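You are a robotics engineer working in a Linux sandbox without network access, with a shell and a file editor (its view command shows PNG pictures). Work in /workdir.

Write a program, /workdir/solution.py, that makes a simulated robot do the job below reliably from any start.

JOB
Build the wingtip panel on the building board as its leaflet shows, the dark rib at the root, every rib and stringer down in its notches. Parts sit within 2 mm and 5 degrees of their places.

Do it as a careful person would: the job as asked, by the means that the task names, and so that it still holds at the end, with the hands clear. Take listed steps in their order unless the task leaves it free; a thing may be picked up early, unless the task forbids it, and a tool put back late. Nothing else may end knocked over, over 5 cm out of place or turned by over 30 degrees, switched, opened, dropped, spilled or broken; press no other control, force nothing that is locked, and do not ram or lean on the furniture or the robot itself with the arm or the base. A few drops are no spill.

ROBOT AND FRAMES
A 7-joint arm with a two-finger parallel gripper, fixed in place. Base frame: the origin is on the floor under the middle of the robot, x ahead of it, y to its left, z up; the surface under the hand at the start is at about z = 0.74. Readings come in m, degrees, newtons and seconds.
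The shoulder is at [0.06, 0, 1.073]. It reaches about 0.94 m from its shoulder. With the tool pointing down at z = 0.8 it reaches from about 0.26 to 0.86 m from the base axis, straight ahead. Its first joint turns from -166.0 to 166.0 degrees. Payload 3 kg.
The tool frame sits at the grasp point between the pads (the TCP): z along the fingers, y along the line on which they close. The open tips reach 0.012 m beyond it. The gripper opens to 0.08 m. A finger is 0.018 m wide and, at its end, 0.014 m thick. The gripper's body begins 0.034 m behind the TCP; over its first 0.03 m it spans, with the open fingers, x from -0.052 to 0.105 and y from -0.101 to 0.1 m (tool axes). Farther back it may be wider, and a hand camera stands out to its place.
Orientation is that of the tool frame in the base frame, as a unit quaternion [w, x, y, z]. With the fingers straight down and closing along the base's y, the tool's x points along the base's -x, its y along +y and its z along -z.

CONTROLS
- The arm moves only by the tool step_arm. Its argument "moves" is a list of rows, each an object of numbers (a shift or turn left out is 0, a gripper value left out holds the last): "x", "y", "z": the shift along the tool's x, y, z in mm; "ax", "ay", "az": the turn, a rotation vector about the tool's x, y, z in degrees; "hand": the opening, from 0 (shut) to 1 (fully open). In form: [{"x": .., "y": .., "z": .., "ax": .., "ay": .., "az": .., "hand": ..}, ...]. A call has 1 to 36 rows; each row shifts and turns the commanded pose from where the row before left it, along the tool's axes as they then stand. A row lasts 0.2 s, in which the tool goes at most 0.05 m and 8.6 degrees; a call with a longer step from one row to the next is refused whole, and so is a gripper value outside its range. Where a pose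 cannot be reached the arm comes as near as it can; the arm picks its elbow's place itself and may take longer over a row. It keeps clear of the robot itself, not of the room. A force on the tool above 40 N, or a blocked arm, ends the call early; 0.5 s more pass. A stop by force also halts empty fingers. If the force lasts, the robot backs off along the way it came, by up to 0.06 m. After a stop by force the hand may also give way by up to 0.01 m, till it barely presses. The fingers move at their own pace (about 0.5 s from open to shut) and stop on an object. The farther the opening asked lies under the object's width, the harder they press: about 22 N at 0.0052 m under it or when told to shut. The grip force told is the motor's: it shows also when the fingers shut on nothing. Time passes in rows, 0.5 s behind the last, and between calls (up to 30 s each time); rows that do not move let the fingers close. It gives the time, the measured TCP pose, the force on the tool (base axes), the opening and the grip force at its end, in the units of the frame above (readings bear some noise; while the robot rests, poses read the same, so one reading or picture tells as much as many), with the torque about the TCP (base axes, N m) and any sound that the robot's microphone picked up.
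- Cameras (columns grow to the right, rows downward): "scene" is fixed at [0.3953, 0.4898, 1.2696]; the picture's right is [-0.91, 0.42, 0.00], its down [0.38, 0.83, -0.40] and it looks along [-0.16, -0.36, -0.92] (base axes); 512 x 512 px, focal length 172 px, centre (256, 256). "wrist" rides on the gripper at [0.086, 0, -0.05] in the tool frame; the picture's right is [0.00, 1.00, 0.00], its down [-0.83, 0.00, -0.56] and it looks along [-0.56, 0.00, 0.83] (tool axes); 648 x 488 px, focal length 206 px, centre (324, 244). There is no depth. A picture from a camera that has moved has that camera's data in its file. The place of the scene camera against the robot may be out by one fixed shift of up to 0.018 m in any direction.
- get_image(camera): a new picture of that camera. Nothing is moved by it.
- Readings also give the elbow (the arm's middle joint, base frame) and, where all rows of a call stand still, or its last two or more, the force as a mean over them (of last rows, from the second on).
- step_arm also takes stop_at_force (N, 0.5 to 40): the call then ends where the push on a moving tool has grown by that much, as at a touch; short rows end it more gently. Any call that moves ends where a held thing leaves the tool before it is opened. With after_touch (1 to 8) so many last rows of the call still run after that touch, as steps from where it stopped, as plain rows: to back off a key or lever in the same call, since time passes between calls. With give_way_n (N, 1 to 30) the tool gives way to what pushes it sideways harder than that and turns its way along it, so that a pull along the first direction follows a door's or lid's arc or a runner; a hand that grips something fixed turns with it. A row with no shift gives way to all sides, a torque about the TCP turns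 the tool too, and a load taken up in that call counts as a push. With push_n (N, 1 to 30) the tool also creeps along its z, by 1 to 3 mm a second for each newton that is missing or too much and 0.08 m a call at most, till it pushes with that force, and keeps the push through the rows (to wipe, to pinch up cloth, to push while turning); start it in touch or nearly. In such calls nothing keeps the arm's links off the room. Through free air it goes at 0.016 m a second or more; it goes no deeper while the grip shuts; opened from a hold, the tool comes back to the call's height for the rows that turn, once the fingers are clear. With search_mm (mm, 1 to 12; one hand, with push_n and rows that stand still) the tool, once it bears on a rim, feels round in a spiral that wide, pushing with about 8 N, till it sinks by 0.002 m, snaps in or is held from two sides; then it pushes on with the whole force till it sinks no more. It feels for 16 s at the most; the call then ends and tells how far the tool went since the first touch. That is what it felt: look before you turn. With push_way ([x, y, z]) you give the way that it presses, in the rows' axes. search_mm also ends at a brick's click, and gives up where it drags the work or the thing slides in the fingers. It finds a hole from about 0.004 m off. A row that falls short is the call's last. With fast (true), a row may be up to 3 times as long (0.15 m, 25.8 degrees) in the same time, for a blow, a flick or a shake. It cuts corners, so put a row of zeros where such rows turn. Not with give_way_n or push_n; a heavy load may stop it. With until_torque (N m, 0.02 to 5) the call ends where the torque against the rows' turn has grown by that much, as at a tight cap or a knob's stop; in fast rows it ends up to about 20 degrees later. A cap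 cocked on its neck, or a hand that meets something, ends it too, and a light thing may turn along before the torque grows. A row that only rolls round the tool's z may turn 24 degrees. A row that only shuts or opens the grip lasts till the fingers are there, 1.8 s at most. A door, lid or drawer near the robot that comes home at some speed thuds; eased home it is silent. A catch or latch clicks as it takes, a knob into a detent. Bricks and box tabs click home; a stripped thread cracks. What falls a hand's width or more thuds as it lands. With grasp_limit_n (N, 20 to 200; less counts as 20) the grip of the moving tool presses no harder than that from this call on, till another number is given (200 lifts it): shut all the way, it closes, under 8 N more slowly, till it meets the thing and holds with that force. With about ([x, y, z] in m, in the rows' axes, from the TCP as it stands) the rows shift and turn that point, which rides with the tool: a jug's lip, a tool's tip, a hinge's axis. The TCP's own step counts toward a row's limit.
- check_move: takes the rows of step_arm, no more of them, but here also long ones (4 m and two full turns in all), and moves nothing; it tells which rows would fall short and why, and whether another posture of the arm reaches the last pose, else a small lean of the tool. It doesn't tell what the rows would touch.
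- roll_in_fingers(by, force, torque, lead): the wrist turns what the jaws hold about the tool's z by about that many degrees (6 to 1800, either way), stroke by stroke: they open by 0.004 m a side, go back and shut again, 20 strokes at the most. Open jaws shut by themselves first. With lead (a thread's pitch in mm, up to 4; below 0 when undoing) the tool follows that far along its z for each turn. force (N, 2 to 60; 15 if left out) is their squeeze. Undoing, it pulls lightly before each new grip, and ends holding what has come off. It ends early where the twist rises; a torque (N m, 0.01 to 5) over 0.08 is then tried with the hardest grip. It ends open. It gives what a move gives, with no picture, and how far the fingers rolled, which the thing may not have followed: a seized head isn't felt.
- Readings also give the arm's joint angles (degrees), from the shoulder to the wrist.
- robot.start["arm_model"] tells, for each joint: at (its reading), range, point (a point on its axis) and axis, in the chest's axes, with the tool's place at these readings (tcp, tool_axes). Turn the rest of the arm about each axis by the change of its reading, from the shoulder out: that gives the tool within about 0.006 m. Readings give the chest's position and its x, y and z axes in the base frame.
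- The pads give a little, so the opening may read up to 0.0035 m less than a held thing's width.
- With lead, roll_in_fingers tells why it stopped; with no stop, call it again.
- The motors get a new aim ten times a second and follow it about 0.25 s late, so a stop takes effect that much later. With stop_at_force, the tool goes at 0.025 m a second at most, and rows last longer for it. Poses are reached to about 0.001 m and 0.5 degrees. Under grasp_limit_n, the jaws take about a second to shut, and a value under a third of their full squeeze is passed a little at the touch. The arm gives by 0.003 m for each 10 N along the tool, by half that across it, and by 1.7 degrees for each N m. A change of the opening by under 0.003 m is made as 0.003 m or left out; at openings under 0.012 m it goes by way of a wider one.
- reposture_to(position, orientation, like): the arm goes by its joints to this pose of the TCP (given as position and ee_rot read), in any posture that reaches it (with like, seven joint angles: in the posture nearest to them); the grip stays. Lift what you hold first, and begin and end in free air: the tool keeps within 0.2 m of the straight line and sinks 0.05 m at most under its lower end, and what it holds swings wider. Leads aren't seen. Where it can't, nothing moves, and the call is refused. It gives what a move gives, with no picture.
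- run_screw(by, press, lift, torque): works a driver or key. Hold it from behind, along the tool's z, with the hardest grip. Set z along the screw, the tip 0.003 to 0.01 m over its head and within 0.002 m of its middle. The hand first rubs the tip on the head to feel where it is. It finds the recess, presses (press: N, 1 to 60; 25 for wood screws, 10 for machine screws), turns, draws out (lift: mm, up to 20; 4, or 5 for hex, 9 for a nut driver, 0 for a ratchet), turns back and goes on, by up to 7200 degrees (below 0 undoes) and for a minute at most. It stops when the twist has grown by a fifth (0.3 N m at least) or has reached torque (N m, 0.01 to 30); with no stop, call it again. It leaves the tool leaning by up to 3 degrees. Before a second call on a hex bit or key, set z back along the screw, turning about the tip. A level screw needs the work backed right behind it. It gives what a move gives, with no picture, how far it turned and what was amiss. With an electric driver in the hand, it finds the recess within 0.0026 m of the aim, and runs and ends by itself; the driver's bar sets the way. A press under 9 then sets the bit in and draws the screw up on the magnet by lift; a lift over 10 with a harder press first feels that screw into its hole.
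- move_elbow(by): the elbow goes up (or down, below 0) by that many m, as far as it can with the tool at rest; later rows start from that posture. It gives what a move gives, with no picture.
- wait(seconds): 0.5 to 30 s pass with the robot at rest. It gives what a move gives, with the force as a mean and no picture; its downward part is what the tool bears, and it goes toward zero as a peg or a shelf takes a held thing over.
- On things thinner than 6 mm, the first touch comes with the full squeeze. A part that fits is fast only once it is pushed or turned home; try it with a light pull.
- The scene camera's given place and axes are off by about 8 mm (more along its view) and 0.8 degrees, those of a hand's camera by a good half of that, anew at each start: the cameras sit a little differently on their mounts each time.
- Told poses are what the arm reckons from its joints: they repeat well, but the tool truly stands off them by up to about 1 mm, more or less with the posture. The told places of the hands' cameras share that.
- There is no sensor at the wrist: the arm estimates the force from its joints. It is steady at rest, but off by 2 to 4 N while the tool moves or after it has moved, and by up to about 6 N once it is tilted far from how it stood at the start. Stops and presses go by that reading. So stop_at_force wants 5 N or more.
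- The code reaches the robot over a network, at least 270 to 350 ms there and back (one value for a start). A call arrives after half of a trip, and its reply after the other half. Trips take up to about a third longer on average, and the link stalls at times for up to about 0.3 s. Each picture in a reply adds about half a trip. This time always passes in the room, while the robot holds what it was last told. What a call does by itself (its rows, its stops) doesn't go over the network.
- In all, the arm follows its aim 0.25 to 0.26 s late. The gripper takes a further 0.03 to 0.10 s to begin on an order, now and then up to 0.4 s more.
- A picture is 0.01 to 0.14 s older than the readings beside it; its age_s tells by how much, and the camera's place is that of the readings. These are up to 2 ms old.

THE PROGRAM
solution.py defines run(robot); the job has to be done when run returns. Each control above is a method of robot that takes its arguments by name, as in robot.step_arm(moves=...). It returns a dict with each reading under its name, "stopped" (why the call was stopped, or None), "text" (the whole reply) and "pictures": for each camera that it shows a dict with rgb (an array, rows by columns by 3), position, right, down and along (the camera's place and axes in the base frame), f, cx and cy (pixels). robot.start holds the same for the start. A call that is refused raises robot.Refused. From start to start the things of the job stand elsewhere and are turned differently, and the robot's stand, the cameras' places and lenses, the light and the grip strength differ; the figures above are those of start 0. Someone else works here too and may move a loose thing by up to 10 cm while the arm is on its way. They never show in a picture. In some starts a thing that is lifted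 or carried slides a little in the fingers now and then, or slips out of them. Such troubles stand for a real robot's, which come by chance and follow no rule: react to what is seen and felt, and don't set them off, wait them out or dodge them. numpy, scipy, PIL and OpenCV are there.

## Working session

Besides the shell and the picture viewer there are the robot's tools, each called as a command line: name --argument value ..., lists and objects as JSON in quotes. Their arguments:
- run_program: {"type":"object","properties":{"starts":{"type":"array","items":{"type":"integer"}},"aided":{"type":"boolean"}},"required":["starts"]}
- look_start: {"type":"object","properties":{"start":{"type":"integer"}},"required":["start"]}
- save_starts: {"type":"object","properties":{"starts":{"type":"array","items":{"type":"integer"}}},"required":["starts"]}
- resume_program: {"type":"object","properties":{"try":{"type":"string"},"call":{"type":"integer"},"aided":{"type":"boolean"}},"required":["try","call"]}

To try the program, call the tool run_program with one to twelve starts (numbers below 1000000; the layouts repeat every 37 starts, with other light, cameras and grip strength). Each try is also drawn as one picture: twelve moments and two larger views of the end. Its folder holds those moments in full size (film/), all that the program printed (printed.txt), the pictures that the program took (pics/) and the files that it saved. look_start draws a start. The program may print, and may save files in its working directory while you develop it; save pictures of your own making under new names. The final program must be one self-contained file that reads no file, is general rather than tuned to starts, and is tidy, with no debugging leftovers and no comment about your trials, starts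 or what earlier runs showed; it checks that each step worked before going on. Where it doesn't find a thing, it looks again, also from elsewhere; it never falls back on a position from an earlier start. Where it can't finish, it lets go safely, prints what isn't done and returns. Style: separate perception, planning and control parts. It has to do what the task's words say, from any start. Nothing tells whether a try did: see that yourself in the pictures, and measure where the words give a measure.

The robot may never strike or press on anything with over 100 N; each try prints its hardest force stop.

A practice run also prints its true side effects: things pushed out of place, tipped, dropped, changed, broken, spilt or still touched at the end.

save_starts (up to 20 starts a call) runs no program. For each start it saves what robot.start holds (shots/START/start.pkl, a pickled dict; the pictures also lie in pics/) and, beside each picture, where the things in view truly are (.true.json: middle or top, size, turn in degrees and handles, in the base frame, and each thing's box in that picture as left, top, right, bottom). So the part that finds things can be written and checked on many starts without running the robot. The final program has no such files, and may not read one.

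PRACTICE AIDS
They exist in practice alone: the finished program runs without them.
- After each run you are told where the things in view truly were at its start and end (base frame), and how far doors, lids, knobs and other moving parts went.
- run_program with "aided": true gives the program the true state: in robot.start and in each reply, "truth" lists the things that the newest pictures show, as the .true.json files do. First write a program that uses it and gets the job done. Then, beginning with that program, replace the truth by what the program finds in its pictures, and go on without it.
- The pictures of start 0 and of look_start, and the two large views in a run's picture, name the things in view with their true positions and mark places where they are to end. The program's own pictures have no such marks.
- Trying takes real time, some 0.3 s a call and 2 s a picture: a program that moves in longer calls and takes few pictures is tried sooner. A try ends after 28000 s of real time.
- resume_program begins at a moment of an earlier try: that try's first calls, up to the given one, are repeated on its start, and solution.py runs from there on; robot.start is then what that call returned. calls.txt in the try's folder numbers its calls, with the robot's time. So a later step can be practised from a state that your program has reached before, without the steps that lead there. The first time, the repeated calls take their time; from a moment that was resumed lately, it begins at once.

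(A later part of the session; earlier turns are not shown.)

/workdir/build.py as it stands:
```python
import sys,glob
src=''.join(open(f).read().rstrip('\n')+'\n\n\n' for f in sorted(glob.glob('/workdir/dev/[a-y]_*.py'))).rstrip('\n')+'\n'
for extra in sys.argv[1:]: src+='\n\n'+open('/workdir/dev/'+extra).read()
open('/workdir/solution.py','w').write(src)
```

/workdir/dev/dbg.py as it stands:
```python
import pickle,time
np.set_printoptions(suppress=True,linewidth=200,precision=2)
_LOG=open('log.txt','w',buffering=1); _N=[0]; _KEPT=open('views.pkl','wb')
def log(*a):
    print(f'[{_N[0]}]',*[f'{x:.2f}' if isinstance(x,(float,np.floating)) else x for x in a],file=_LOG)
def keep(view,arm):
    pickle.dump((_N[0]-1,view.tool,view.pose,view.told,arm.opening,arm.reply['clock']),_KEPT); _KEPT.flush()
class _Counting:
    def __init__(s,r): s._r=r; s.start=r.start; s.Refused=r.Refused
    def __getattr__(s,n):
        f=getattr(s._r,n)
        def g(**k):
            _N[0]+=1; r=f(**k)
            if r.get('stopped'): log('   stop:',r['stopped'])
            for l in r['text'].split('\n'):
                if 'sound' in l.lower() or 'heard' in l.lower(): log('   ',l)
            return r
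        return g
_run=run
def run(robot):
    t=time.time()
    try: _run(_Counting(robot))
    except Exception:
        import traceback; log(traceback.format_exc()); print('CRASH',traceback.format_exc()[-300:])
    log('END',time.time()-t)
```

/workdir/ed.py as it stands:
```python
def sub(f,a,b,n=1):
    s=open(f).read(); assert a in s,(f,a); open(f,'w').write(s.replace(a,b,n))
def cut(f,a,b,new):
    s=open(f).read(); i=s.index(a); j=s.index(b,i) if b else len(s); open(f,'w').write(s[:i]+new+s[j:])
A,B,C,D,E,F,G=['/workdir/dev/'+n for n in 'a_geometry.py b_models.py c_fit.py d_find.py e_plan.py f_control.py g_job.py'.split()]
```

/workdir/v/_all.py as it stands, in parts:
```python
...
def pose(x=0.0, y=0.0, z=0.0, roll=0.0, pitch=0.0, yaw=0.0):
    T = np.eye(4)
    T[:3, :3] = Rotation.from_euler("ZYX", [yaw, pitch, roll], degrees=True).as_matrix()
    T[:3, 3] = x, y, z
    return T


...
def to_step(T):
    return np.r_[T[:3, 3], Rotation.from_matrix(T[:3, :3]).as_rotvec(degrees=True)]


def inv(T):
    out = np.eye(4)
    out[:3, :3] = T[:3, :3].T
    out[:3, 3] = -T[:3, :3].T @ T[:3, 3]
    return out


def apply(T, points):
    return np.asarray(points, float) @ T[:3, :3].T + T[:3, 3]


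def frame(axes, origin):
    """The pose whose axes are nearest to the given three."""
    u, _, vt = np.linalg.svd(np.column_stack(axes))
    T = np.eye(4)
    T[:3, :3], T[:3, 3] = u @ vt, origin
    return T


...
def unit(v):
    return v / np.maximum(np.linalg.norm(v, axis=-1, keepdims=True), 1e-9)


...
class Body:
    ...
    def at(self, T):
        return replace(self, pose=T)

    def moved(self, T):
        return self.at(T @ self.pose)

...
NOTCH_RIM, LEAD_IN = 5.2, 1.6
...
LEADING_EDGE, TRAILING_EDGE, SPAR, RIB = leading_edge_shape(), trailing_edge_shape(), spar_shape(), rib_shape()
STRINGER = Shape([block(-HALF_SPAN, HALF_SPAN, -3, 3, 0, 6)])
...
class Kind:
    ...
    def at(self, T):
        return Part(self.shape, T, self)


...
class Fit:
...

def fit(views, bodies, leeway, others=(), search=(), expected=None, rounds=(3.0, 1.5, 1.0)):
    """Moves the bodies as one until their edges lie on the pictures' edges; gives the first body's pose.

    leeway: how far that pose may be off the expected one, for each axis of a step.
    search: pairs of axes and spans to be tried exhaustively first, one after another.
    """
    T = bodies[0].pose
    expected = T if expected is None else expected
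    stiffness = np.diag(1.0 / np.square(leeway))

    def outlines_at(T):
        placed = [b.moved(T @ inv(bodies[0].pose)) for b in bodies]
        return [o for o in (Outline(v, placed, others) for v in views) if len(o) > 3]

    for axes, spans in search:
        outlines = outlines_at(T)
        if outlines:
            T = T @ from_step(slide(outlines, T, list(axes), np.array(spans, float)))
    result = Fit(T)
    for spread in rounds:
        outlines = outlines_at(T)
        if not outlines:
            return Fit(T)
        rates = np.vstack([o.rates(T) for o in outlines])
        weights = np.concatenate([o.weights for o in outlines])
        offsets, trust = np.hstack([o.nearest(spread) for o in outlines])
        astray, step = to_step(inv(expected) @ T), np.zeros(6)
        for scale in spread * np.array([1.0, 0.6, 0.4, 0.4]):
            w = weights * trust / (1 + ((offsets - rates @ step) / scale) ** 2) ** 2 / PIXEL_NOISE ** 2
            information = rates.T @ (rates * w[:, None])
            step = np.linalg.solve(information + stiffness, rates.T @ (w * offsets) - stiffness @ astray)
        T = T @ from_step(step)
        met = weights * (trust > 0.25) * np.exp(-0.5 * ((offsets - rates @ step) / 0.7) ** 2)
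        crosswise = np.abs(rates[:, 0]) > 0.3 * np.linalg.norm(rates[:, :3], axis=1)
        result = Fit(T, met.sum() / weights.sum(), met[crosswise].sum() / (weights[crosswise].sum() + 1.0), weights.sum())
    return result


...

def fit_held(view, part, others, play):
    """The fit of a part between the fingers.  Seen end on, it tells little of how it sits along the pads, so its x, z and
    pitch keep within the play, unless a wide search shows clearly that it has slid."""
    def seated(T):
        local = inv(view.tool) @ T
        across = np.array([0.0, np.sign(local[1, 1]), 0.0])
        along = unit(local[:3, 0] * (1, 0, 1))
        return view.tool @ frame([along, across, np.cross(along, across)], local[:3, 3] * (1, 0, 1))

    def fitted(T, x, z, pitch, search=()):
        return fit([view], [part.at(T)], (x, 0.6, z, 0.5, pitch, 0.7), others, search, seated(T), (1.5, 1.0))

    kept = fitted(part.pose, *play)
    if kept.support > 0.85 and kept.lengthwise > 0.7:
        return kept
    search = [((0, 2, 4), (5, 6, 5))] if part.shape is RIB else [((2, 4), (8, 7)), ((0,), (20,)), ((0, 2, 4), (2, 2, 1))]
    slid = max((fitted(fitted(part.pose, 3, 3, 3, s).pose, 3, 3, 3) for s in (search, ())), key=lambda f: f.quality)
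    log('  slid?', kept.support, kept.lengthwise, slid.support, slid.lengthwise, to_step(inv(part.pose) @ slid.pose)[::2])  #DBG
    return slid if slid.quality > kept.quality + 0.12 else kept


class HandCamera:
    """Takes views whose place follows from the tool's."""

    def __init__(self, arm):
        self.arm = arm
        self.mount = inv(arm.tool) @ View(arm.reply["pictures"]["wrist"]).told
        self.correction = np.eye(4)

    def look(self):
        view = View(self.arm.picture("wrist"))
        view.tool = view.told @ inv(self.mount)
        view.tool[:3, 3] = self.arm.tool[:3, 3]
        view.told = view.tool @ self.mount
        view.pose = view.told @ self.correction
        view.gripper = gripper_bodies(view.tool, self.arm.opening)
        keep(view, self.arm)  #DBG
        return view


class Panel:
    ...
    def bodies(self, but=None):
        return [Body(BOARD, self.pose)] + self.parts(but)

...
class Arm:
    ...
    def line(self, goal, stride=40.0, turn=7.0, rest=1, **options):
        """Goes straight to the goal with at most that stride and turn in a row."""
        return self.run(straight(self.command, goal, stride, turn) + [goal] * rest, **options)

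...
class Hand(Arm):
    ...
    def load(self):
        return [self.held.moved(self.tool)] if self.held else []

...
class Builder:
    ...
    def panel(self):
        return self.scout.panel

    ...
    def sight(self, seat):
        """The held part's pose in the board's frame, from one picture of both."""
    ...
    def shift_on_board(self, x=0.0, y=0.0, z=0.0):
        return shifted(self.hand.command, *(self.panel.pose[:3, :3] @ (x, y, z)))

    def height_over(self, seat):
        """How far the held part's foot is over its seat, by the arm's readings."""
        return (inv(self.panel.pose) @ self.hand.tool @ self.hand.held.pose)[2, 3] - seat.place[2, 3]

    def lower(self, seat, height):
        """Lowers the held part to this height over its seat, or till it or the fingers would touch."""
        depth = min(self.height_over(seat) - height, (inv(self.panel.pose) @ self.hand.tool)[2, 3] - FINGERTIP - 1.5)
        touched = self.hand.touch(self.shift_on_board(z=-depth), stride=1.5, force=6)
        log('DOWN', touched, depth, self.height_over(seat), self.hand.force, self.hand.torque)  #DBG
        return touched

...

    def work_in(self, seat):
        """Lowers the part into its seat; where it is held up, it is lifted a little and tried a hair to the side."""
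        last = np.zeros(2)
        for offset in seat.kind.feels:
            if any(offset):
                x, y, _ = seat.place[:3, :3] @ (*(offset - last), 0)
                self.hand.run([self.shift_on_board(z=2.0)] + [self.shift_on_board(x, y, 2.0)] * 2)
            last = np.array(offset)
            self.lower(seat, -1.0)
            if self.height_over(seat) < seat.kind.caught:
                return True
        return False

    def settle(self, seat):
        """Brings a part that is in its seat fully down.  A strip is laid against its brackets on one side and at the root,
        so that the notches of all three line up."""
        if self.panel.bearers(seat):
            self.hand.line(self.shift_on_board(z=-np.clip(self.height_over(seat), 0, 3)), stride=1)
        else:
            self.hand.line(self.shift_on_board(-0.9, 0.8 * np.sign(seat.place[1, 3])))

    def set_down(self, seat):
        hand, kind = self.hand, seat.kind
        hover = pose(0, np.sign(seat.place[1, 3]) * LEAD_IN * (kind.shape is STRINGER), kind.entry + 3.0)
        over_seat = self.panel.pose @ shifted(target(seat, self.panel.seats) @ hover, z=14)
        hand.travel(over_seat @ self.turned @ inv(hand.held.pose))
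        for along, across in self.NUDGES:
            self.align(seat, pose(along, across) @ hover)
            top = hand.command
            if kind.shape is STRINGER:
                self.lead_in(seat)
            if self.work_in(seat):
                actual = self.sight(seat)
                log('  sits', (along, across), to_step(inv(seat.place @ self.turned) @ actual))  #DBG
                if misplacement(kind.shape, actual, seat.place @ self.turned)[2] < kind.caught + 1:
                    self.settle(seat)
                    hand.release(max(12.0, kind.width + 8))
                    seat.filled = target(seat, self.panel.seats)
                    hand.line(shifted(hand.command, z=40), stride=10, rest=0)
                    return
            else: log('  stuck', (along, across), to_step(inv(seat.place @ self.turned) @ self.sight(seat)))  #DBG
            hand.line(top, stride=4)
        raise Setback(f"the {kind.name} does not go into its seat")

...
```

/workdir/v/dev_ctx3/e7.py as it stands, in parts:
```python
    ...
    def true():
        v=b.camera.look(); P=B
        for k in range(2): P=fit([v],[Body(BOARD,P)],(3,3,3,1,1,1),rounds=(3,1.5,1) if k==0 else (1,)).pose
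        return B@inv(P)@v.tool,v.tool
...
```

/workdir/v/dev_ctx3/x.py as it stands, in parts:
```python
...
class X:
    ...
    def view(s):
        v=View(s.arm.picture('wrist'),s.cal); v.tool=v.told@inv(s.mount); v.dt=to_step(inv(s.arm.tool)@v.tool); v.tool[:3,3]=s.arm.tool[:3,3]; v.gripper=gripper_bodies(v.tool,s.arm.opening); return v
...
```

View /workdir/v/a.png

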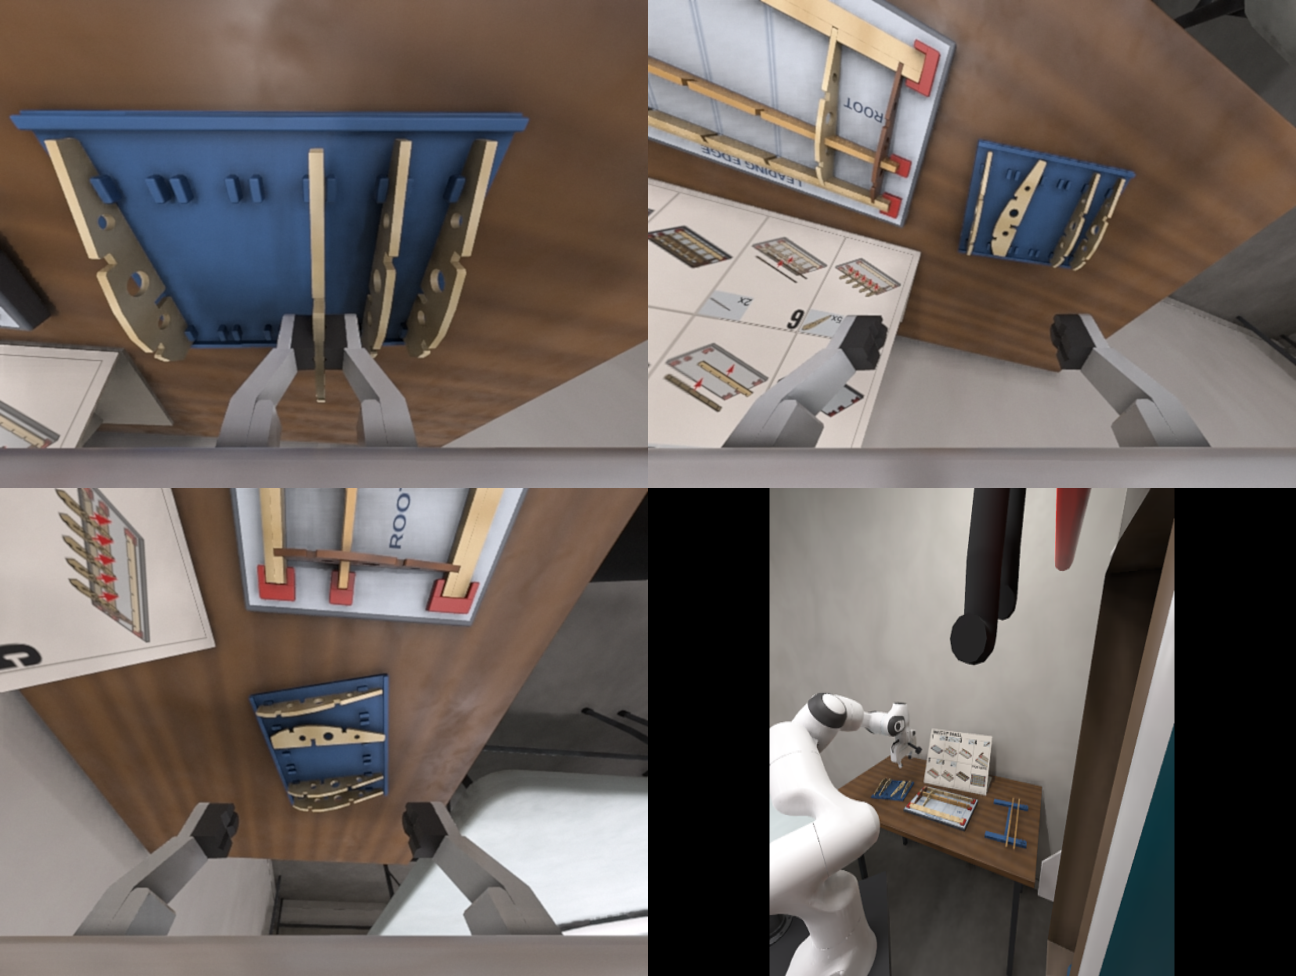

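```bash
cd /workdir && cat lay.py; ls shots | wc -l; python3 -c "
import json
j=json.load(open('shots/0/pics/000_scene.true.json'))
print(json.dumps(j)[:1800])"; grep -n truth dev/*.py | head
```

```text
import json,pickle,numpy as np,cv2
def things(i):
    out={}
    for c in ('scene','wrist'):
        t=json.load(open(f'shots/{i}/pics/000_{c}.true.json'))
        for x in t['things']:
            out[(x['name'],tuple(x['centre']))]=x
    return list(out.values())
if __name__=='__main__':
    import matplotlib
37
{"time_s": 0.0, "things": [{"name": "building board", "centre": [0.396, 0.425, 0.752], "size": [0.36, 0.21, 0.025], "yaw": -51.0, "tilt": 0, "foot_top_z": [0.74, 0.765], "box": [172, 258, 318, 390]}, {"name": "leading edge strip", "centre": [0.718, 0.159, 0.749], "size": [0.316, 0.016, 0.019], "yaw": 43.0, "tilt": 0, "foot_top_z": [0.74, 0.759], "box": [74, 235, 151, 329]}, {"name": "trailing edge strip", "centre": [0.601, 0.248, 0.759], "size": [0.316, 0.022, 0.011], "yaw": 45.0, "tilt": 0, "foot_top_z": [0.754, 0.765], "box": [123, 242, 189, 344]}, {"name": "slotted spar", "centre": [0.748, 0.125, 0.751], "size": [0.316, 0.006, 0.022], "yaw": -130.0, "tilt": 0, "foot_top_z": [0.74, 0.762], "box": [67, 229, 136, 323]}, {"name": "dark root rib", "centre": [0.174, 0.65, 0.763], "size": [0.004, 0.143, 0.03], "yaw": -68.0, "tilt": 0, "foot_top_z": [0.748, 0.778], "box": [342, 338, 373, 387]}, {"name": "wing rib", "centre": [0.149, 0.713, 0.763], "size": [0.004, 0.143, 0.03], "yaw": -68.0, "tilt": 0, "foot_top_z": [0.748, 0.778], "box": [367, 358, 398, 412]}, {"name": "wing rib", "centre": [0.136, 0.744, 0.763], "size": [0.004, 0.143, 0.03], "yaw": -68.0, "tilt": 0, "foot_top_z": [0.748, 0.778], "box": [380, 368, 410, 426]}, {"name": "wing rib", "centre": [0.162,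 0.681, 0.763], "size": [0.004, 0.143, 0.03], "yaw": -68.0, "tilt": 0, "foot_top_z": [0.748, 0.778], "box": [354, 348, 385, 399]}, {"name": "wing rib", "centre": [0.187, 0.619, 0.763], "size": [0.004, 0.143, 0.03], "yaw": -68.0, "tilt": 0, "foot_top_z": [0.748, 0.778], "box": [330, 329, 362, 376]}, {"name": "wing rib", "centre": [0.2, 0.587, 0.763], "size": [0.004, 0.143, 0.03], "yaw": -68.0, "tilt": 0, "foot_top_z": [0.748, 0.778], "box": [320, 320, 351, 364]}, {"name": "square stringer", "centre": [0.629, 0.219, 0
dev/e3.py:9:    truth={}; log=[]
dev/e3.py:11:        t=r['truth'] if isinstance(r['truth'],list) else r['truth']['things']
dev/e3.py:12:        for x in t: truth[(x['name'],tuple(x['centre']))]=x
dev/e3.py:13:    def tp(name): return [pose(*(1000*np.array(t['centre'][:2])),1000*t['foot_top_z'][0],yaw=t['yaw']) for t in truth.values() if t['name']==name]
dev/e3.py:32:    pickle.dump(dict(log=log,truth=list(truth.values()),start={k:v for k,v in st.items()},mount=mount),open('survey.pkl','wb'))
dev/x.py:7:        s.truth=st['truth'] if isinstance(st['truth'],list) else st['truth']['things']
dev/x.py:9:        return [pose(*(1000*np.array(t['centre'][:2])),1000*t['foot_top_z'][0],yaw=t['yaw']) for t in s.truth if t['name']==name]
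```

```bash
cd /workdir && rm -rf v/dev_ctx4 && cp -r dev v/dev_ctx4 && cat > p1.py <<'E'
from ed import *
sub(C,'''def fit(views, bodies, leeway, others=(), search=(), expected=None, rounds=(3.0, 1.5, 1.0)):
    """Moves the bodies as one until their edges lie on the pictures' edges; gives the first body's pose.

    leeway: how far that pose may be off the expected one, for each axis of a step.
    search: pairs of axes and spans to be tried exhaustively first, one after another.
    """
    T = bodies[0].pose
    expected = T if expected is None else expected
    stiffness = np.diag(1.0 / np.square(leeway))

    def outlines_at(T):
        placed = [b.moved(T @ inv(bodies[0].pose)) for b in bodies]
''','''def fit(views, bodies, leeway, others=(), search=(), expected=None, rounds=(3.0, 1.5, 1.0), pivot=(0, 0, 0)):
    """Moves the bodies as one until their edges lie on the pictures' edges; gives the first body's pose.

    leeway: how far that pose may be off the expected one, for each axis of a step.
    search: pairs of axes and spans to be tried exhaustively first, one after another.
    pivot: the point of the first body about which the steps turn.
    """
    lever = pose(*pivot)
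    T = start = bodies[0].pose @ lever
    expected = start if expected is None else expected @ lever
    stiffness = np.diag(1.0 / np.square(leeway))

    def outlines_at(T):
        placed = [b.moved(T @ inv(start)) for b in bodies]
''')
sub(C,'''    result = Fit(T)
    for spread in rounds:
        outlines = outlines_at(T)
        if not outlines:
            return Fit(T)
''','''    support = lengthwise = samples = 0.0
    for spread in rounds:
        outlines = outlines_at(T)
        if not outlines:
            return Fit(T @ inv(lever))
''')
sub(C,'''        result = Fit(T, met.sum() / weights.sum(), met[crosswise].sum() / (weights[crosswise].sum() + 1.0), weights.sum())
    return result
''','''        samples = weights.sum()
        support, lengthwise = met.sum() / samples, met[crosswise].sum() / (weights[crosswise].sum() + 1.0)
    return Fit(T @ inv(lever), support, lengthwise, samples)
''')
cut(D,'def fit_held(','class HandCamera','''def fit_held(view, part, others, play):
    """The fit of a part between the fingers.  Seen end on, it tells little of how it sits along the pads, so its x, z and
    pitch keep within the play, unless a wide search shows clearly that it has slid down or tipped about the pads."""
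    def seated(T):
        local = inv(view.tool) @ T
        across = np.array([0.0, np.sign(local[1, 1]), 0.0])
        along = unit(local[:3, 0] * (1, 0, 1))
        return view.tool @ frame([along, across, np.cross(along, across)], local[:3, 3] * (1, 0, 1))

    def fitted(T, x, z, pitch, search=()):
        return fit([view], [part.at(T)], (x, 0.6, z, 0.5, pitch, 0.7), others, search, seated(T), (1.5, 1.0), pads)

    pads = apply(inv(part.pose) @ view.tool, (0, 0, 4))
    kept = fitted(part.pose, *play)
    if kept.support > 0.85 and kept.lengthwise > 0.7:
        return kept
    search = [((2, 4), (8, 7))] + [((0,), (20,)), ((0, 2, 4), (2, 2, 1))] * (part.shape is not RIB)
    along = 0.3 if part.shape is RIB else 3.0
    slid = max((fitted(fitted(part.pose, along, 3, 3, s).pose, along, 3, 3) for s in (search, ())), key=lambda f: f.quality)
    log('  slid?', kept.support, kept.lengthwise, slid.support, slid.lengthwise, to_step(inv(part.pose) @ slid.pose)[::2])  #DBG
    return slid if slid.quality > kept.quality + 0.12 else kept


''')
E
python3 p1.py; grep -n "slid?" runs/023_start{12,15,16,1,7,17,13}/log.txt | awk '{ if ($5+$6-$3-$4>0.24) print }' | cut -c1-120 | head -50
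```

```text
runs/023_start12/log.txt:138:[112]   slid? 0.55 0.13 0.90 0.50 [-3.   -5.96  2.38]
runs/023_start12/log.txt:172:[132]   slid? 0.73 0.23 0.85 0.61 [ 1.92  3.37 -2.21]
runs/023_start12/log.txt:226:[160]   slid? 0.73 0.00 0.91 0.78 [ 2.54 -1.53 -4.99]
runs/023_start12/log.txt:274:[186]   slid? 0.68 0.01 0.91 0.76 [ 1.25  1.04 -4.09]
runs/023_start12/log.txt:279:[188]   slid? 0.90 0.43 0.92 0.68 [ 0.69 -1.5  -1.42]
runs/023_start12/log.txt:303:[204]   slid? 0.66 0.16 0.87 0.27 [ 1.35  2.55 -1.83]
runs/023_start12/log.txt:308:[206]   slid? 0.86 0.22 0.90 0.47 [-0.08 -2.18 -2.27]
runs/023_start12/log.txt:337:[224]   slid? 0.52 0.01 0.86 0.00 [ 3.22  1.05 -4.07]
runs/023_start12/log.txt:342:[226]   slid? 0.78 0.04 0.86 0.36 [-1.71 -0.91 -0.51]
runs/023_start12/log.txt:371:[244]   slid? 0.52 0.00 0.90 0.82 [ 2.73  0.73 -4.72]
runs/023_start12/log.txt:421:[272]   slid? 0.51 0.00 0.85 0.00 [ 1.93 -0.31 -5.14]
runs/023_start15/log.txt:221:[154]   slid? 0.63 0.09 0.87 0.77 [ 1.29  0.77 -3.76]
runs/023_start15/log.txt:266:[176]   slid? 0.75 0.39 0.81 0.84 [-0.47 -0.76  0.45]
runs/023_start15/log.txt:282:[190]   slid? 0.90 0.50 0.95 0.89 [ 1.43 -0.47 -1.  ]
runs/023_start15/log.txt:284:[192]   slid? 0.72 0.19 0.91 0.73 [-0.45 -4.04  0.91]
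runs/023_start15/log.txt:332:[222]   slid? 0.53 0.13 0.92 0.81 [-0.32 -4.28  0.96]
runs/023_start15/log.txt:355:[238]   slid? 0.76 0.10 0.94 0.78 [ 1.48 -0.24 -3.78]
runs/023_start15/log.txt:382:[256]   slid? 0.69 0.02 0.93 0.59 [ 1.34  0.63 -3.76]
runs/023_start15/log.txt:387:[258]   slid? 0.88 0.34 0.92 0.70 [ 0.62 -1.28 -1.46]
runs/023_start15/log.txt:430:[288]   slid? 0.67 0.10 0.92 0.73 [-0.21 -2.75  0.64]
runs/023_start15/log.txt:469:[312]   slid? 0.61 0.09 0.94 0.67 [ 1.86  0.37 -4.98]
runs/023_start15/log.txt:518:[338]   slid? 0.58 0.01 0.94 0.62 [ 1.88  0.47 -4.55]
runs/023_start15/log.txt:549:[350]   slid? 0.88 0.18 0.94 0.67 [-0.31 -0.52  0.25]
runs/023_start15/log.txt:606:[384]   slid? 0.92 0.49 0.97 0.86 [0.15 0.28 0.32]
runs/023_start16/log.txt:176:[136]   slid? 0.67 0.15 0.87 0.58 [ 1.25 -0.52 -5.3 ]
runs/023_start16/log.txt:186:[140]   slid? 0.81 0.39 0.87 0.58 [ 0.27 -2.98 -2.5 ]
runs/023_start16/log.txt:205:[154]   slid? 0.54 0.03 0.78 0.53 [ 1.71  1.31 -4.05]
runs/023_start16/log.txt:239:[168]   slid? 0.71 0.16 0.79 0.69 [-0.55 -0.49  0.77]
runs/023_start16/log.txt:262:[186]   slid? 0.78 0.60 0.88 0.80 [ 1.31 -0.81 -0.4 ]
runs/023_start16/log.txt:280:[194]   slid? 0.92 0.56 0.95 0.89 [ 0.19 -0.18 -0.59]
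runs/023_start16/log.txt:299:[210]   slid? 0.88 0.47 0.93 0.77 [-0.3  -0.72  0.62]
runs/023_start16/log.txt:322:[220]   slid? 0.91 0.46 0.94 0.75 [1.22 1.26 0.06]
runs/023_start16/log.txt:346:[238]   slid? 0.91 0.56 0.94 0.78 [-0.14 -0.38  0.32]
runs/023_start16/log.txt:414:[274]   slid? 0.89 0.44 0.92 0.73 [0.77 0.95 0.39]
runs/023_start1/log.txt:97:[80]   slid? 0.82 0.48 0.92 0.82 [ 0.17 -2.36 -0.14]
runs/023_start1/log.txt:200:[148]   slid? 0.76 0.21 0.92 0.92 [-0.42 -1.82  1.53]
runs/023_start1/log.txt:223:[164]   slid? 0.62 0.21 0.90 0.48 [ 2.19  0.97 -4.65]
runs/023_start1/log.txt:228:[166]   slid? 0.85 0.38 0.91 0.75 [-0.43 -1.02 -0.48]
runs/023_start1/log.txt:251:[182]   slid? 0.61 0.09 0.93 0.65 [ 1.43  1.2  -4.23]
runs/023_start1/log.txt:289:[198]   slid? 0.84 0.07 0.90 0.67 [1.08 0.23 0.7 ]
runs/023_start1/log.txt:306:[212]   slid? 0.91 0.39 0.95 0.78 [ 1.2  -0.5  -0.66]
runs/023_start1/log.txt:337:[226]   slid? 0.89 0.44 0.94 0.89 [ 0.38 -0.34 -0.75]
runs/023_start1/log.txt:355:[240]   slid? 0.91 0.41 0.94 0.77 [ 1.29 -0.38 -0.74]
runs/023_start1/log.txt:387:[260]   slid? 0.90 0.43 0.94 0.81 [ 1.53 -0.42 -0.68]
runs/023_start1/log.txt:415:[274]   slid? 0.93 0.51 0.94 0.83 [ 0.36 -0.34 -0.44]
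runs/023_start1/log.txt:435:[288]   slid? 0.92 0.45 0.95 0.87 [ 1.25 -0.44 -0.9 ]
runs/023_start1/log.txt:437:[290]   slid? 0.76 0.03 0.91 0.74 [-0.27 -2.6   0.72]
runs/023_start7/log.txt:15:[24]   slid? 0.91 0.48 0.96 0.90 [0.49 1.48 0.04]
runs/023_start7/log.txt:17:[26]   slid? 0.59 0.45 0.83 0.54 [ 0.02 -2.89 -0.14]
runs/023_start7/log.txt:107:[84]   slid? 0.51 0.25 0.84 0.77 [-0.54 -6.04  4.12]
```

```bash
cd /workdir && cat > p2.py <<'E'
from ed import *
cut(G,'    def work_in(self, seat):','    def settle(self, seat):','''    def slide_home(self, seat):
        """The rib bears on the floor of the spar's notch; it is slid toward its nose till its slot drops over the spar."""
        hand, bearing = self.hand, self.height_over(seat)
        for step in range(14):
            hand.line(self.shift_on_board(y=0.5))
            lag = (inv(self.panel.pose) @ hand.command - inv(self.panel.pose) @ hand.tool)[:3, 3]
            log('  slide', step, self.height_over(seat), lag, hand.force)  #DBG
            if self.height_over(seat) < bearing - 0.8 or lag[1] > 2.0:
                break
        hand.line(self.shift_on_board(y=-0.6 * max(lag[1], 0.0)))

    def work_in(self, seat):
        """Lowers the part into its seat; where it is held up, it is lifted a little and tried a hair to the side."""
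        last = np.zeros(2)
        for offset in seat.kind.feels:
            if any(offset):
                x, y, _ = seat.place[:3, :3] @ (*(offset - last), 0)
                self.hand.run([self.shift_on_board(z=2.0)] + [self.shift_on_board(x, y, 2.0)] * 2)
            last = np.array(offset)
            self.lower(seat, -1.0)
            if seat.kind.shape is RIB and not any(offset) and seat.kind.caught < self.height_over(seat) < 15:
                log('  bears', to_step(inv(seat.place @ self.turned) @ self.sight(seat)))  #DBG
                self.slide_home(seat)
                self.lower(seat, -1.0)
            if self.height_over(seat) < seat.kind.caught:
                return True
        return False

''')
sub(G,"hover = pose(0, np.sign(seat.place[1, 3]) * LEAD_IN * (kind.shape is STRINGER), kind.entry + 3.0)",
"hover = pose(-2.0 * (kind.shape is RIB), np.sign(seat.place[1, 3]) * LEAD_IN * (kind.shape is STRINGER), kind.entry + 3.0)")
E
python3 p2.py; python3 build.py dbg.py
```

```text
(no output)
```

run_program --starts '[1,12,15,16,18,19]'

```text
start 1: the program ran to its end; ended at 717 s after 499 calls; force stops 0; side effects: wp rib5 is still touched; picture: runs/024_start1/film.png
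truly, at the start (base frame, m): building board middle [0.363, 0.396, 0.752], turned -39.0 degrees; leading edge strip middle [0.536, 0.181, 0.763], turned 56.0 degrees; trailing edge strip middle [0.573, 0.156, 0.759], turned 56.0 degrees; slotted spar middle [0.743, 0.109, 0.751], turned -138.0 degrees; dark root rib middle [0.124, 0.639, 0.763], turned -76.0 degrees; wing rib middle [0.108, 0.705, 0.763], turned -76.0 degrees; wing rib middle [0.1, 0.738, 0.763], turned -76.0 degrees; wing rib middle [0.116, 0.672, 0.763], turned -76.0 degrees; wing rib middle [0.132, 0.606, 0.763], turned -76.0 degrees; wing rib middle [0.14, 0.573, 0.763], turned -76.0 degrees; square stringer middle [0.607, 0.134, 0.757], turned 56.0 degrees; square stringer middle [0.634, 0.116, 0.757], turned 56.0 degrees; leaflet middle [0.553, 0.594, 0.873], turned -45.0 degrees; rib holder middle [0.12, 0.655, 0.747], turned -76.0 degrees
truly, at the end (base frame, m): building board middle [0.363, 0.397, 0.752], turned -39.0 degrees; leading edge strip middle [0.41, 0.455, 0.766], turned -39.0 degrees; trailing edge strip middle [0.316, 0.339, 0.761], turned -39.0 degrees; slotted spar middle [0.375, 0.412, 0.767], turned -39.0 degrees; dark root rib middle [0.255, 0.485, 0.771], turned -39.0 degrees; wing rib middle [0.385, 0.38, 0.771], turned -39.0 degrees; wing rib middle [0.298, 0.45, 0.771], turned -39.0 degrees; wing rib middle [0.342, 0.415, 0.771], turned -39.0 degrees; wing rib middle [0.132, 0.606, 0.763], turned -76.0 degrees; wing rib middle [0.427, 0.343, 0.796], turned -39.0 degrees; square stringer middle [0.607, 0.134, 0.757], turned 56.0 degrees; square stringer middle [0.634, 0.116, 0.757], turned 56.0 degrees; leaflet middle [0.553, 0.594, 0.873], turned -45.0 degrees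; strip rest middle [0.598, 0.14, 0.751], turned 56.0 degrees; rib holder middle [0.12, 0.655, 0.747], turned -76.0 degrees
the rib does not go into its seat

start 12: the program ran to its end; ended at 755 s after 516 calls; force stops 0; side effects: wp rib2 is still touched; picture: runs/024_start12/film.png
truly, at the start (base frame, m): building board middle [0.388, 0.439, 0.752], turned 142.0 degrees; leading edge strip middle [0.627, 0.285, 0.763], turned 53.0 degrees; trailing edge strip middle [0.663, 0.258, 0.759], turned 53.0 degrees; slotted spar middle [0.749, 0.193, 0.765], turned 53.0 degrees; dark root rib middle [0.253, 0.744, 0.763], turned -41.0 degrees; wing rib middle [0.202, 0.789, 0.763], turned -41.0 degrees; wing rib middle [0.177, 0.812, 0.763], turned -41.0 degrees; wing rib middle [0.228, 0.767, 0.763], turned -41.0 degrees; wing rib middle [0.279, 0.722, 0.763], turned -41.0 degrees; wing rib middle [0.304, 0.699, 0.763], turned -41.0 degrees; square stringer middle [0.695, 0.234, 0.757], turned 53.0 degrees; square stringer middle [0.722, 0.214, 0.757], turned 53.0 degrees
truly, at the end (base frame, m): building board middle [0.388, 0.439, 0.752], turned 142.0 degrees; leading edge strip middle [0.342, 0.38, 0.766], turned 142.0 degrees; trailing edge strip middle [0.434, 0.497, 0.761], turned 142.0 degrees; slotted spar middle [0.376, 0.423, 0.767], turned 142.0 degrees; dark root rib middle [0.498, 0.351, 0.771], turned 142.0 degrees; wing rib middle [0.201, 0.79, 0.763], turned -41.0 degrees; wing rib middle [0.455, 0.387, 0.796], turned 142.0 degrees; wing rib middle [0.227, 0.768, 0.763], turned -41.0 degrees; wing rib middle [0.278, 0.723, 0.763], turned -41.0 degrees; wing rib middle [0.304, 0.701, 0.763], turned -41.0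 degrees; square stringer middle [0.695, 0.234, 0.757], turned 53.0 degrees; square stringer middle [0.722, 0.214, 0.757], turned 53.0 degrees; leaflet middle [0.596, 0.639, 0.873], turned -45.0 degrees; strip rest middle [0.687, 0.24, 0.751], turned 53.0 degrees; rib holder middle [0.24, 0.757, 0.747], turned -41.0 degrees
the rib does not go into its seat

start 15: the program ran to its end; ended at 790 s after 540 calls; force stops 0; side effects: none; picture: runs/024_start15/film.png
truly, at the start (base frame, m): building board middle [0.549, 0.086, 0.752], turned -96.0 degrees; leading edge strip middle [0.532, -0.17, 0.763], turned 4.0 degrees; trailing edge strip middle [0.536, -0.215, 0.759], turned 4.0 degrees; slotted spar middle [0.543, -0.323, 0.765], turned 4.0 degrees; dark root rib middle [0.616, 0.427, 0.763], turned -80.0 degrees; wing rib middle [0.605, 0.494, 0.763], turned -80.0 degrees; wing rib middle [0.599, 0.527, 0.763], turned -80.0 degrees; wing rib middle [0.61, 0.46, 0.763], turned -80.0 degrees; wing rib middle [0.622, 0.393, 0.763], turned -80.0 degrees; wing rib middle [0.628, 0.36, 0.763], turned -80.0 degrees; square stringer middle [0.538, -0.255, 0.757], turned 4.0 degrees; square stringer middle [0.541, -0.288, 0.757], turned 4.0 degrees; strip rest middle [0.538, -0.245, 0.751], turned 4.0 degrees
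truly, at the end (base frame, m): building board middle [0.549, 0.086, 0.752], turned -96.0 degrees; leading edge strip middle [0.622, 0.077, 0.765], turned -96.0 degrees; trailing edge strip middle [0.475, 0.094, 0.761], turned -96.0 degrees; slotted spar middle [0.568, 0.083, 0.767], turned 83.0 degrees; dark root rib middle [0.566, 0.225, 0.771], turned -97.0 degrees; wing rib middle [0.547, 0.058, 0.771], turned -97.0 degrees; wing rib middle [0.559, 0.169, 0.771], turned -97.0 degrees; wing rib middle [0.54, 0.002, 0.771], turned -97.0 degrees; wing rib middle [0.534, -0.053, 0.771], turned -97.0 degrees; wing rib middle [0.553, 0.113, 0.771], turned -97.0 degrees; square stringer middle [0.594, 0.08, 0.781], turned 83.0 degrees; square stringer middle [0.529, 0.088, 0.775], turned 83.0 degrees; leaflet middle [0.806, 0.098, 0.873], turned -86.0 degrees; strip rest middle [0.538, -0.245, 0.751], turned 4.0 degrees; rib holder middle [0.613, 0.443, 0.747], turned -80.0 degrees
the panel is built

start 16: the program ran to its end; ended at 995 s after 700 calls; force stops 0; side effects: wp rib1 is still touched; picture: runs/024_start16/film.png
truly, at the start (base frame, m): building board middle [0.368, 0.501, 0.752], turned -45.0 degrees; leading edge strip middle [0.638, 0.363, 0.763], turned -143.0 degrees; trailing edge strip middle [0.589, 0.267, 0.759], turned 38.0 degrees; slotted spar middle [0.657, 0.183, 0.765], turned 38.0 degrees; dark root rib middle [0.188, 0.753, 0.763], turned -35.0 degrees; wing rib middle [0.132, 0.791, 0.763], turned -35.0 degrees; wing rib middle [0.104, 0.811, 0.763], turned -35.0 degrees; wing rib middle [0.16, 0.772, 0.763], turned -35.0 degrees; wing rib middle [0.216, 0.733, 0.763], turned -35.0 degrees; wing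 rib middle [0.244, 0.714, 0.763], turned -35.0 degrees; square stringer middle [0.614, 0.236, 0.757], turned 38.0 degrees; square stringer middle [0.635, 0.21, 0.757], turned 38.0 degrees
truly, at the end (base frame, m): building board middle [0.368, 0.502, 0.752], turned -45.0 degrees; leading edge strip middle [0.421, 0.555, 0.766], turned -45.0 degrees; trailing edge strip middle [0.316, 0.449, 0.761], turned -45.0 degrees; slotted spar middle [0.382, 0.515, 0.767], turned 135.0 degrees; dark root rib middle [0.27, 0.601, 0.771], turned -45.0 degrees; wing rib middle [0.426, 0.441, 0.795], turned -45.0 degrees; wing rib middle [0.309, 0.561, 0.771], turned -45.0 degrees; wing rib middle [0.349, 0.522, 0.771], turned -45.0 degrees; wing rib middle [0.216, 0.733, 0.763], turned -35.0 degrees; wing rib middle [0.388, 0.482, 0.771], turned -45.0 degrees; square stringer middle [0.614, 0.236, 0.757], turned 38.0 degrees; square stringer middle [0.635, 0.21, 0.757], turned 38.0 degrees; leaflet middle [0.561, 0.674, 0.873], turned -45.0 degrees; strip rest middle [0.608, 0.244, 0.751], turned 38.0 degrees; rib holder middle [0.174, 0.762, 0.747], turned -35.0 degrees
the rib does not go into its seat

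start 18: the program ran to its end; ended at 797 s after 549 calls; force stops 0; side effects: wp rib4 is still touched; picture: runs/024_start18/film.png
truly, at the start (base frame, m): building board middle [0.44, 0.465, 0.752], turned -45.0 degrees; leading edge strip middle [0.586, 0.264, 0.763], turned 46.0 degrees; trailing edge strip middle [0.618, 0.233, 0.759], turned 46.0 degrees; slotted spar middle [0.725, 0.128, 0.751], turned 46.0 degrees; dark root rib middle [0.138, 0.616, 0.763], turned -82.0 degrees; wing rib middle [0.128, 0.683, 0.763], turned -82.0 degrees; wing rib middle [0.123, 0.717, 0.763], turned -82.0 degrees; wing rib middle [0.133, 0.649, 0.763], turned -82.0 degrees; wing rib middle [0.143, 0.582, 0.763], turned -82.0 degrees; wing rib middle [0.148, 0.549, 0.763], turned -82.0 degrees; square stringer middle [0.647, 0.205, 0.757], turned 46.0 degrees; square stringer middle [0.671, 0.182, 0.757], turned 46.0 degrees; leaflet middle [0.605, 0.63, 0.873], turned -46.0 degrees; rib holder middle [0.135, 0.633, 0.747], turned -82.0 degrees; strip rest middle [0.64, 0.212, 0.751], turned 46.0 degrees
truly, at the end (base frame, m): building board middle [0.44, 0.465, 0.752], turned -45.0 degrees; leading edge strip middle [0.493, 0.518, 0.766], turned -45.0 degrees; trailing edge strip middle [0.388, 0.412, 0.761], turned -45.0 degrees; slotted spar middle [0.454, 0.479, 0.767], turned 135.0 degrees; dark root rib middle [0.342, 0.565, 0.771], turned -45.0 degrees; wing rib middle [0.128, 0.684, 0.763], turned -82.0 degrees; wing rib middle [0.381, 0.525, 0.771], turned -45.0 degrees; wing rib middle [0.421, 0.486, 0.771], turned -45.0 degrees; wing rib middle [0.459, 0.444, 0.796], turned -45.0 degrees; wing rib middle [0.148, 0.549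, 0.763], turned -82.0 degrees; square stringer middle [0.647, 0.205, 0.757], turned 46.0 degrees; square stringer middle [0.671, 0.182, 0.757], turned 46.0 degrees; leaflet middle [0.605, 0.63, 0.873], turned -46.0 degrees; strip rest middle [0.64, 0.212, 0.751], turned 46.0 degrees; rib holder middle [0.135, 0.634, 0.747], turned -82.0 degrees
the rib does not go into its seat

start 19: the program ran to its end; ended at 665 s after 460 calls; force stops 0; side effects: none; picture: runs/024_start19/film.png
truly, at the start (base frame, m): building board middle [0.411, 0.532, 0.752], turned -46.0 degrees; leading edge strip middle [0.618, 0.327, 0.763], turned 40.0 degrees; trailing edge strip middle [0.647, 0.293, 0.759], turned 40.0 degrees; slotted spar middle [0.551, 0.375, 0.751], turned 46.0 degrees; dark root rib middle [0.117, 0.694, 0.763], turned -26.0 degrees; wing rib middle [0.056, 0.724, 0.763], turned -26.0 degrees; wing rib middle [0.026, 0.739, 0.763], turned -26.0 degrees; wing rib middle [0.087, 0.709, 0.763], turned -26.0 degrees; wing rib middle [0.147, 0.679, 0.763], turned -26.0 degrees; wing rib middle [0.178, 0.663, 0.763], turned -26.0 degrees; square stringer middle [0.673, 0.262, 0.757], turned 40.0 degrees; square stringer middle [0.694, 0.237, 0.757], turned 40.0 degrees; rib holder middle [0.102, 0.701, 0.747], turned -26.0 degrees
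truly, at the end (base frame, m): building board middle [0.412, 0.532, 0.752], turned -46.0 degrees; leading edge strip middle [0.465, 0.584, 0.765], turned -46.0 degrees; trailing edge strip middle [0.358, 0.48, 0.761], turned -46.0 degrees; slotted spar middle [0.426, 0.546, 0.767], turned 134.0 degrees; dark root rib middle [0.315, 0.633, 0.771], turned -46.0 degrees; wing rib middle [0.471, 0.473, 0.771], turned -46.0 degrees; wing rib middle [0.432, 0.513, 0.771], turned -46.0 degrees; wing rib middle [0.354, 0.593, 0.771], turned -46.0 degrees; wing rib middle [0.393, 0.553, 0.771], turned -46.0 degrees; square stringer middle [0.443, 0.564, 0.781], turned 134.0 degrees; square stringer middle [0.397, 0.518, 0.775], turned 134.0 degrees; leaflet middle [0.596, 0.71, 0.873], turned -45.0 degrees; rib holder middle [0.102, 0.701, 0.747], turned -26.0 degrees; strip rest middle [0.666, 0.27, 0.751], turned 40.0 degrees
the panel is built
```

```bash
cd /workdir && python3 sm.py 024; grep -n "===== .*rib" runs/024_start12/log.txt; grep -e slide -e DOWN -e bears -e stuck -e sits -e ===== -e 'slid?' runs/024_start12/log.txt | sed 's/  */ /g' | sed -n '/dark/,$p' | head -90 | cut -c1-110
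```

```text
024_start1 t1 l1 s1 d1 r1 r2 r1 r56!!!!!!! | max [0.9 0.4 0.8 2.1 0.2 0.2] sup 0.77 fol 0.67 | [84]slids(0,-3,-0) [235]slidr(0,-4,0) [312]slidr(0,0,-2) [390]slidr(0,0,-2) [461]slidr(2,-0,-4) [498]slidr(1,-1,-2) [499]the rib does not go into its seat 
024_start12 t1 l1 s1 d18!! r56!!!!!!! | max [0.8 2.  1.3 4.9 0.1 0.1] sup 0.85 fol 0.66 | [229]slidr(-1,-4,2) [516]the rib does not go into its seat 
024_start15 t3 l1 s1 d1 r1 r30!!! r9! r1 r17!! s2 s2 | max [0.7 0.6 0.7 1.4 0.2 0.1] sup 0.73 fol 0.64 | [154]slidr(0,-4,-0) [430]slidr(1,-0,-2) 
024_start16 t3 l1 s1 d17!! r28!!! r1 r1 r56!!!!!!! | max [1.1 0.4 0.7 1.9 0.2 0.4] sup 0.80 fol 0.63 | [158]slidd(1,2,-3) [170]slidd(1,-3,-3) [199]slidd(-0,2,-0) [203]slidd(0,-2,-2) [461]slidr(2,1,-5) [510]slidr(1,0,-2) [549]slidr(1,0,-2) [586]slidr(1,1,-5) [700]the rib does not go into its seat 
024_start18 t6 l1 s1 d17!! r1 r1 r56!!!!!!! | max [0.4 0.5 0.8 2.2 0.2 0.1] sup 0.89 fol 0.69 | [549]the rib does not go into its seat 
024_start19 t1 l1 s1 d1 r1 r1 r9! r19!! r2 s2 s2 | max [0.5 0.8 0.8 2.1 0.2 0.1] sup 0.00 fol 0.62 |  
149:[109] ===== dark rib at x -140, y 0 mm
306:[220] ===== rib at x -84, y 0 mm
[109] ===== dark rib at x -140, y 0 mm
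[128] slid? 0.90 0.70 0.90 0.75 [-0.23 -0.46 0.21]
[129] DOWN True 26.34 10.24 [-0.1 1.1 0.9] [-0.12 -0.06 0.04]
[130] slid? 0.84 0.63 0.87 0.84 [-0.16 -0.33 0.2 ]
[130] bears [-1.47 0.56 10.16 0.14 0.19 -0.04]
[131] slide 0 10.06 [0.09 0.3 0.1 ] [-0.1 1.3 0.5]
[132] slide 1 10.06 [-0.28 0.13 0.1 ] [0.1 2. 0.6]
[133] slide 2 10.06 [-0.28 0.63 0.1 ] [0.1 2. 0.7]
[134] slide 3 10.36 [ 0.36 -0.01 -0.2 ] [-0.7 2.1 1.3]
[135] slide 4 10.36 [ 0.36 0.49 -0.2 ] [-0.6 2.2 1.6]
[136] slide 5 10.76 [ 0.09 0.52 -0.6 ] [0.5 2.4 1.9]
[137] slide 6 10.66 [ 0.03 1.1 -0.5 ] [0.2 2.7 2.1]
[138] slide 7 10.77 [ 0.01 1.46 -0.6 ] [0.7 4.5 3.2]
[139] slide 8 10.98 [-0.02 1.68 -0.8 ] [3.7 4.7 3. ]
[140] slide 9 11.08 [-0.04 2.04 -0.9 ] [3.4 4.6 3.1]
[142] DOWN True 11.77 10.76 [0.3 1.3 1.9] [-0.05 -0.17 0.01]
[144] DOWN True 13.16 10.56 [0.6 0.5 1. ] [-0.03 0.06 -0.01]
[146] DOWN True 13.27 11.06 [1.8 3.4 1.5] [-0.16 -0.07 0.02]
[148] DOWN True 13.46 10.86 [-0.2 1.7 1.6] [-0.02 -0.11 -0.02]
[150] DOWN True 13.26 10.76 [0.4 2.4 2.2] [-0.17 -0.05 -0.07]
[152] DOWN True 13.16 10.86 [0.9 1.3 2.8] [ 0.03 0.09 -0.06]
[154] DOWN True 13.78 10.87 [2.2 4.1 2.2] [-0.17 -0.06 0.02]
[155] slid? 0.84 0.63 0.85 0.78 [-0.21 -0.33 0.23]
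[155] stuck (0, 0) [ 1.62 -0.03 11.09 0.1 0.27 0.11]
[157] slid? 0.87 0.60 0.90 0.72 [-0.28 -0.31 0.35]
[165] slid? 0.90 0.69 0.90 0.70 [-0.3 -0.47 0.25]
[166] DOWN True 26.16 10.86 [0.4 1.4 1.5] [-0.05 0.06 0.13]
[167] bears [-1.76 0.41 10.76 -0.13 0.22 -0.14]
[168] slide 0 10.57 [0.12 0.01 0.2 ] [ 0. 0.6 -0.2]
[169] slide 1 10.57 [0.12 0.51 0.2 ] [ 0. 0.6 -0.2]
[170] slide 2 10.76 [-0.32 0.28 0. ] [-0.5 0.8 -1. ]
[171] slide 3 10.76 [-0.4 0.72 0. ] [-0.5 0.8 -0.9]
[172] slide 4 10.86 [ 0.1 0.09 -0.1 ] [ 0.2 1.1 -0.9]
[173] slide 5 10.86 [ 0.1 0.59 -0.1 ] [ 0.5 1.1 -0.8]
[174] slide 6 11.06 [-0.17 0.62 -0.3 ] [ 2.3 1.1 -0.3]
[175] slide 7 11.37 [-0.26 0.92 -0.6 ] [ 2.7 2.7 -0.1]
[176] slide 8 11.36 [-0.28 1.28 -0.6 ] [2.6 2.4 0.1]
[177] slide 9 11.36 [-0.22 1.7 -0.6 ] [2.6 2.4 0.1]
[178] slide 10 11.47 [-0.46 2.02 -0.7 ] [4.1 4.7 1.2]
[180] DOWN True 12.16 11.06 [ 1.7 0.7 -0.7] [ 0.07 0.17 -0.04]
[182] DOWN True 13.36 10.96 [0.7 1.2 1.4] [-0.02 -0.02 -0.02]
[184] DOWN True 14.18 11.36 [ 3.2 1.6 -0.1] [0.08 0.09 0.13]
[186] DOWN True 13.96 10.76 [1.5 0.5 1.1] [0. 0.21 0.16]
[188] DOWN True 13.46 10.86 [ 0.4 1.1 -1.3] [0.03 0.11 0.06]
[190] DOWN True 13.47 10.96 [-0.5 1.2 -0.6] [ 0.03 -0.05 -0.02]
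[192] DOWN True 13.97 11.16 [2.2 3.6 0.7] [-0.01 -0.14 0. ]
[193] stuck (0, 0) [ 1.66 0.02 10.98 0.09 0.3 0.09]
[195] slid? 0.90 0.66 0.91 0.77 [-0.31 -0.23 0.37]
[199] slid? 0.88 0.68 0.88 0.66 [-0.22 -0.55 0.01]
[200] DOWN True 26.76 9.75 [-0.2 1.1 2. ] [-0.02 0.02 0.06]
[201] slid? 0.84 0.73 0.84 0.79 [ 1.29 -3.61 -3.78]
[201] bears [-1.23 0.48 9.58 -0.13 0.26 -0.1 ]
[202] slide 0 9.58 [-0.28 0.18 0. ] [-0.2 0.9 1.3]
[203] slide 1 9.48 [-0. 0.01 0.1 ] [-0.6 2.8 0.4]
[204] slide 2 9.48 [-0. 0.51 0.1 ] [-0.5 2.7 0.4]
[205] slide 3 9.68 [-0.1 0.17 -0.1 ] [0.3 2.7 0.6]
[206] slide 4 9.58 [-0.09 0.81 0. ] [0.2 2.6 0.5]
[207] slide 5 9.79 [-0.06 0.95 -0.2 ] [1.8 5.2 0.1]
[208] slide 6 9.89 [-0.06 1.45 -0.3 ] [1.7 5.1 0.2]
[209] slide 7 10.20 [-0.44 1.78 -0.6 ] [ 3.1 6.1 -0.3]
[210] slide 8 10.40 [-0.44 2.28 -0.8 ] [2.7 6.1 0.1]
[212] DOWN False 11.19 0.20 [-0.3 3.7 1.6] [ 0.04 -0.08 0.24]
[213] sits (0, 0.4) [ 0.03 0.85 0.29 0.15 0.51 -0.03]
[220] ===== rib at x -84, y 0 mm
[227] slid? 0.92 0.53 0.93 0.60 [0.03 0.43 0.24]
[229] slid? 0.73 0.21 0.94 0.79 [-0.56 -4.05 2.01]
[250] DOWN True 25.77 10.37 [-0.8 1.1 -1.4] [-0.13 -0.09 0.04]
[251] bears [-2.13 0.16 10.36 0.08 -0.15 0.1 ]
[252] slide 0 10.16 [-0.71 0.2 0.2 ] [ 0.2 0.3 -2.1]
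[253] slide 1 10.36 [0.34 0.51 0. ] [-0.4 -0.2 -2.3]
[254] slide 2 10.36 [-0.22 -0.07 0. ] [-0.4 0.1 -2.7]
[255] slide 3 10.26 [-0.22 0.43 0.1 ] [-0.4 0.2 -2.7]
[256] slide 4 10.16 [-0.43 0.39 0.2 ] [-0.4 1.2 -1.1]
[257] slide 5 10.06 [-0.35 0.95 0.3 ] [-0.4 1.3 -1.1]
[258] slide 6 10.47 [-0.08 0.14 -0.1 ] [0. 2.4 0.6]
[259] slide 7 10.77 [-0.27 0.23 -0.4 ] [1.6 2.2 0.3]
[260] slide 8 10.56 [-0.35 0.67 -0.2 ] [1.1 1.9 0.4]
[261] slide 9 10.87 [-0.25 0.87 -0.5 ] [2.8 3.1 0.6]
[262] slide 10 10.87 [-0.18 1.29 -0.5 ] [2.7 2.9 0.7]
[263] slide 11 10.97 [-0.36 1.53 -0.6 ] [5.1 4.3 0.9]
[264] slide 12 10.97 [-0.44 1.97 -0.6 ] [4.7 4.1 1.1]
[265] slide 13 11.78 [-0.53 2.27 -1.4 ] [ 5.7 5.9 -0.9]
[267] DOWN True 12.57 10.76 [3.4 3.7 0.7] [-0.15 0.13 0.07]
[269] DOWN True 12.67 10.56 [1.8 1.2 0. ] [-0.05 -0.04 0.06]
[271] DOWN True 13.77 10.96 [ 2.1 2.8 -0.6] [-0.11 0.03 0.19]
[273] DOWN True 13.06 10.56 [-0.4 3.2 -0.2] [-0.3 0.02 0.13]
[275] DOWN True 12.97 10.56 [0.3 1.9 0. ] [-0.03 -0.1 0.1 ]
[277] DOWN True 13.07 10.66 [ 1.4 2.7 -0.5] [-0.16 -0.14 0.2 ]
[279] DOWN True 13.18 10.87 [ 2.7 3.8 -0.9] [0.03 0. 0.02]
[280] stuck (0, 0) [ 3.11 0.25 10.95 0.09 0.01 0.1 ]
```

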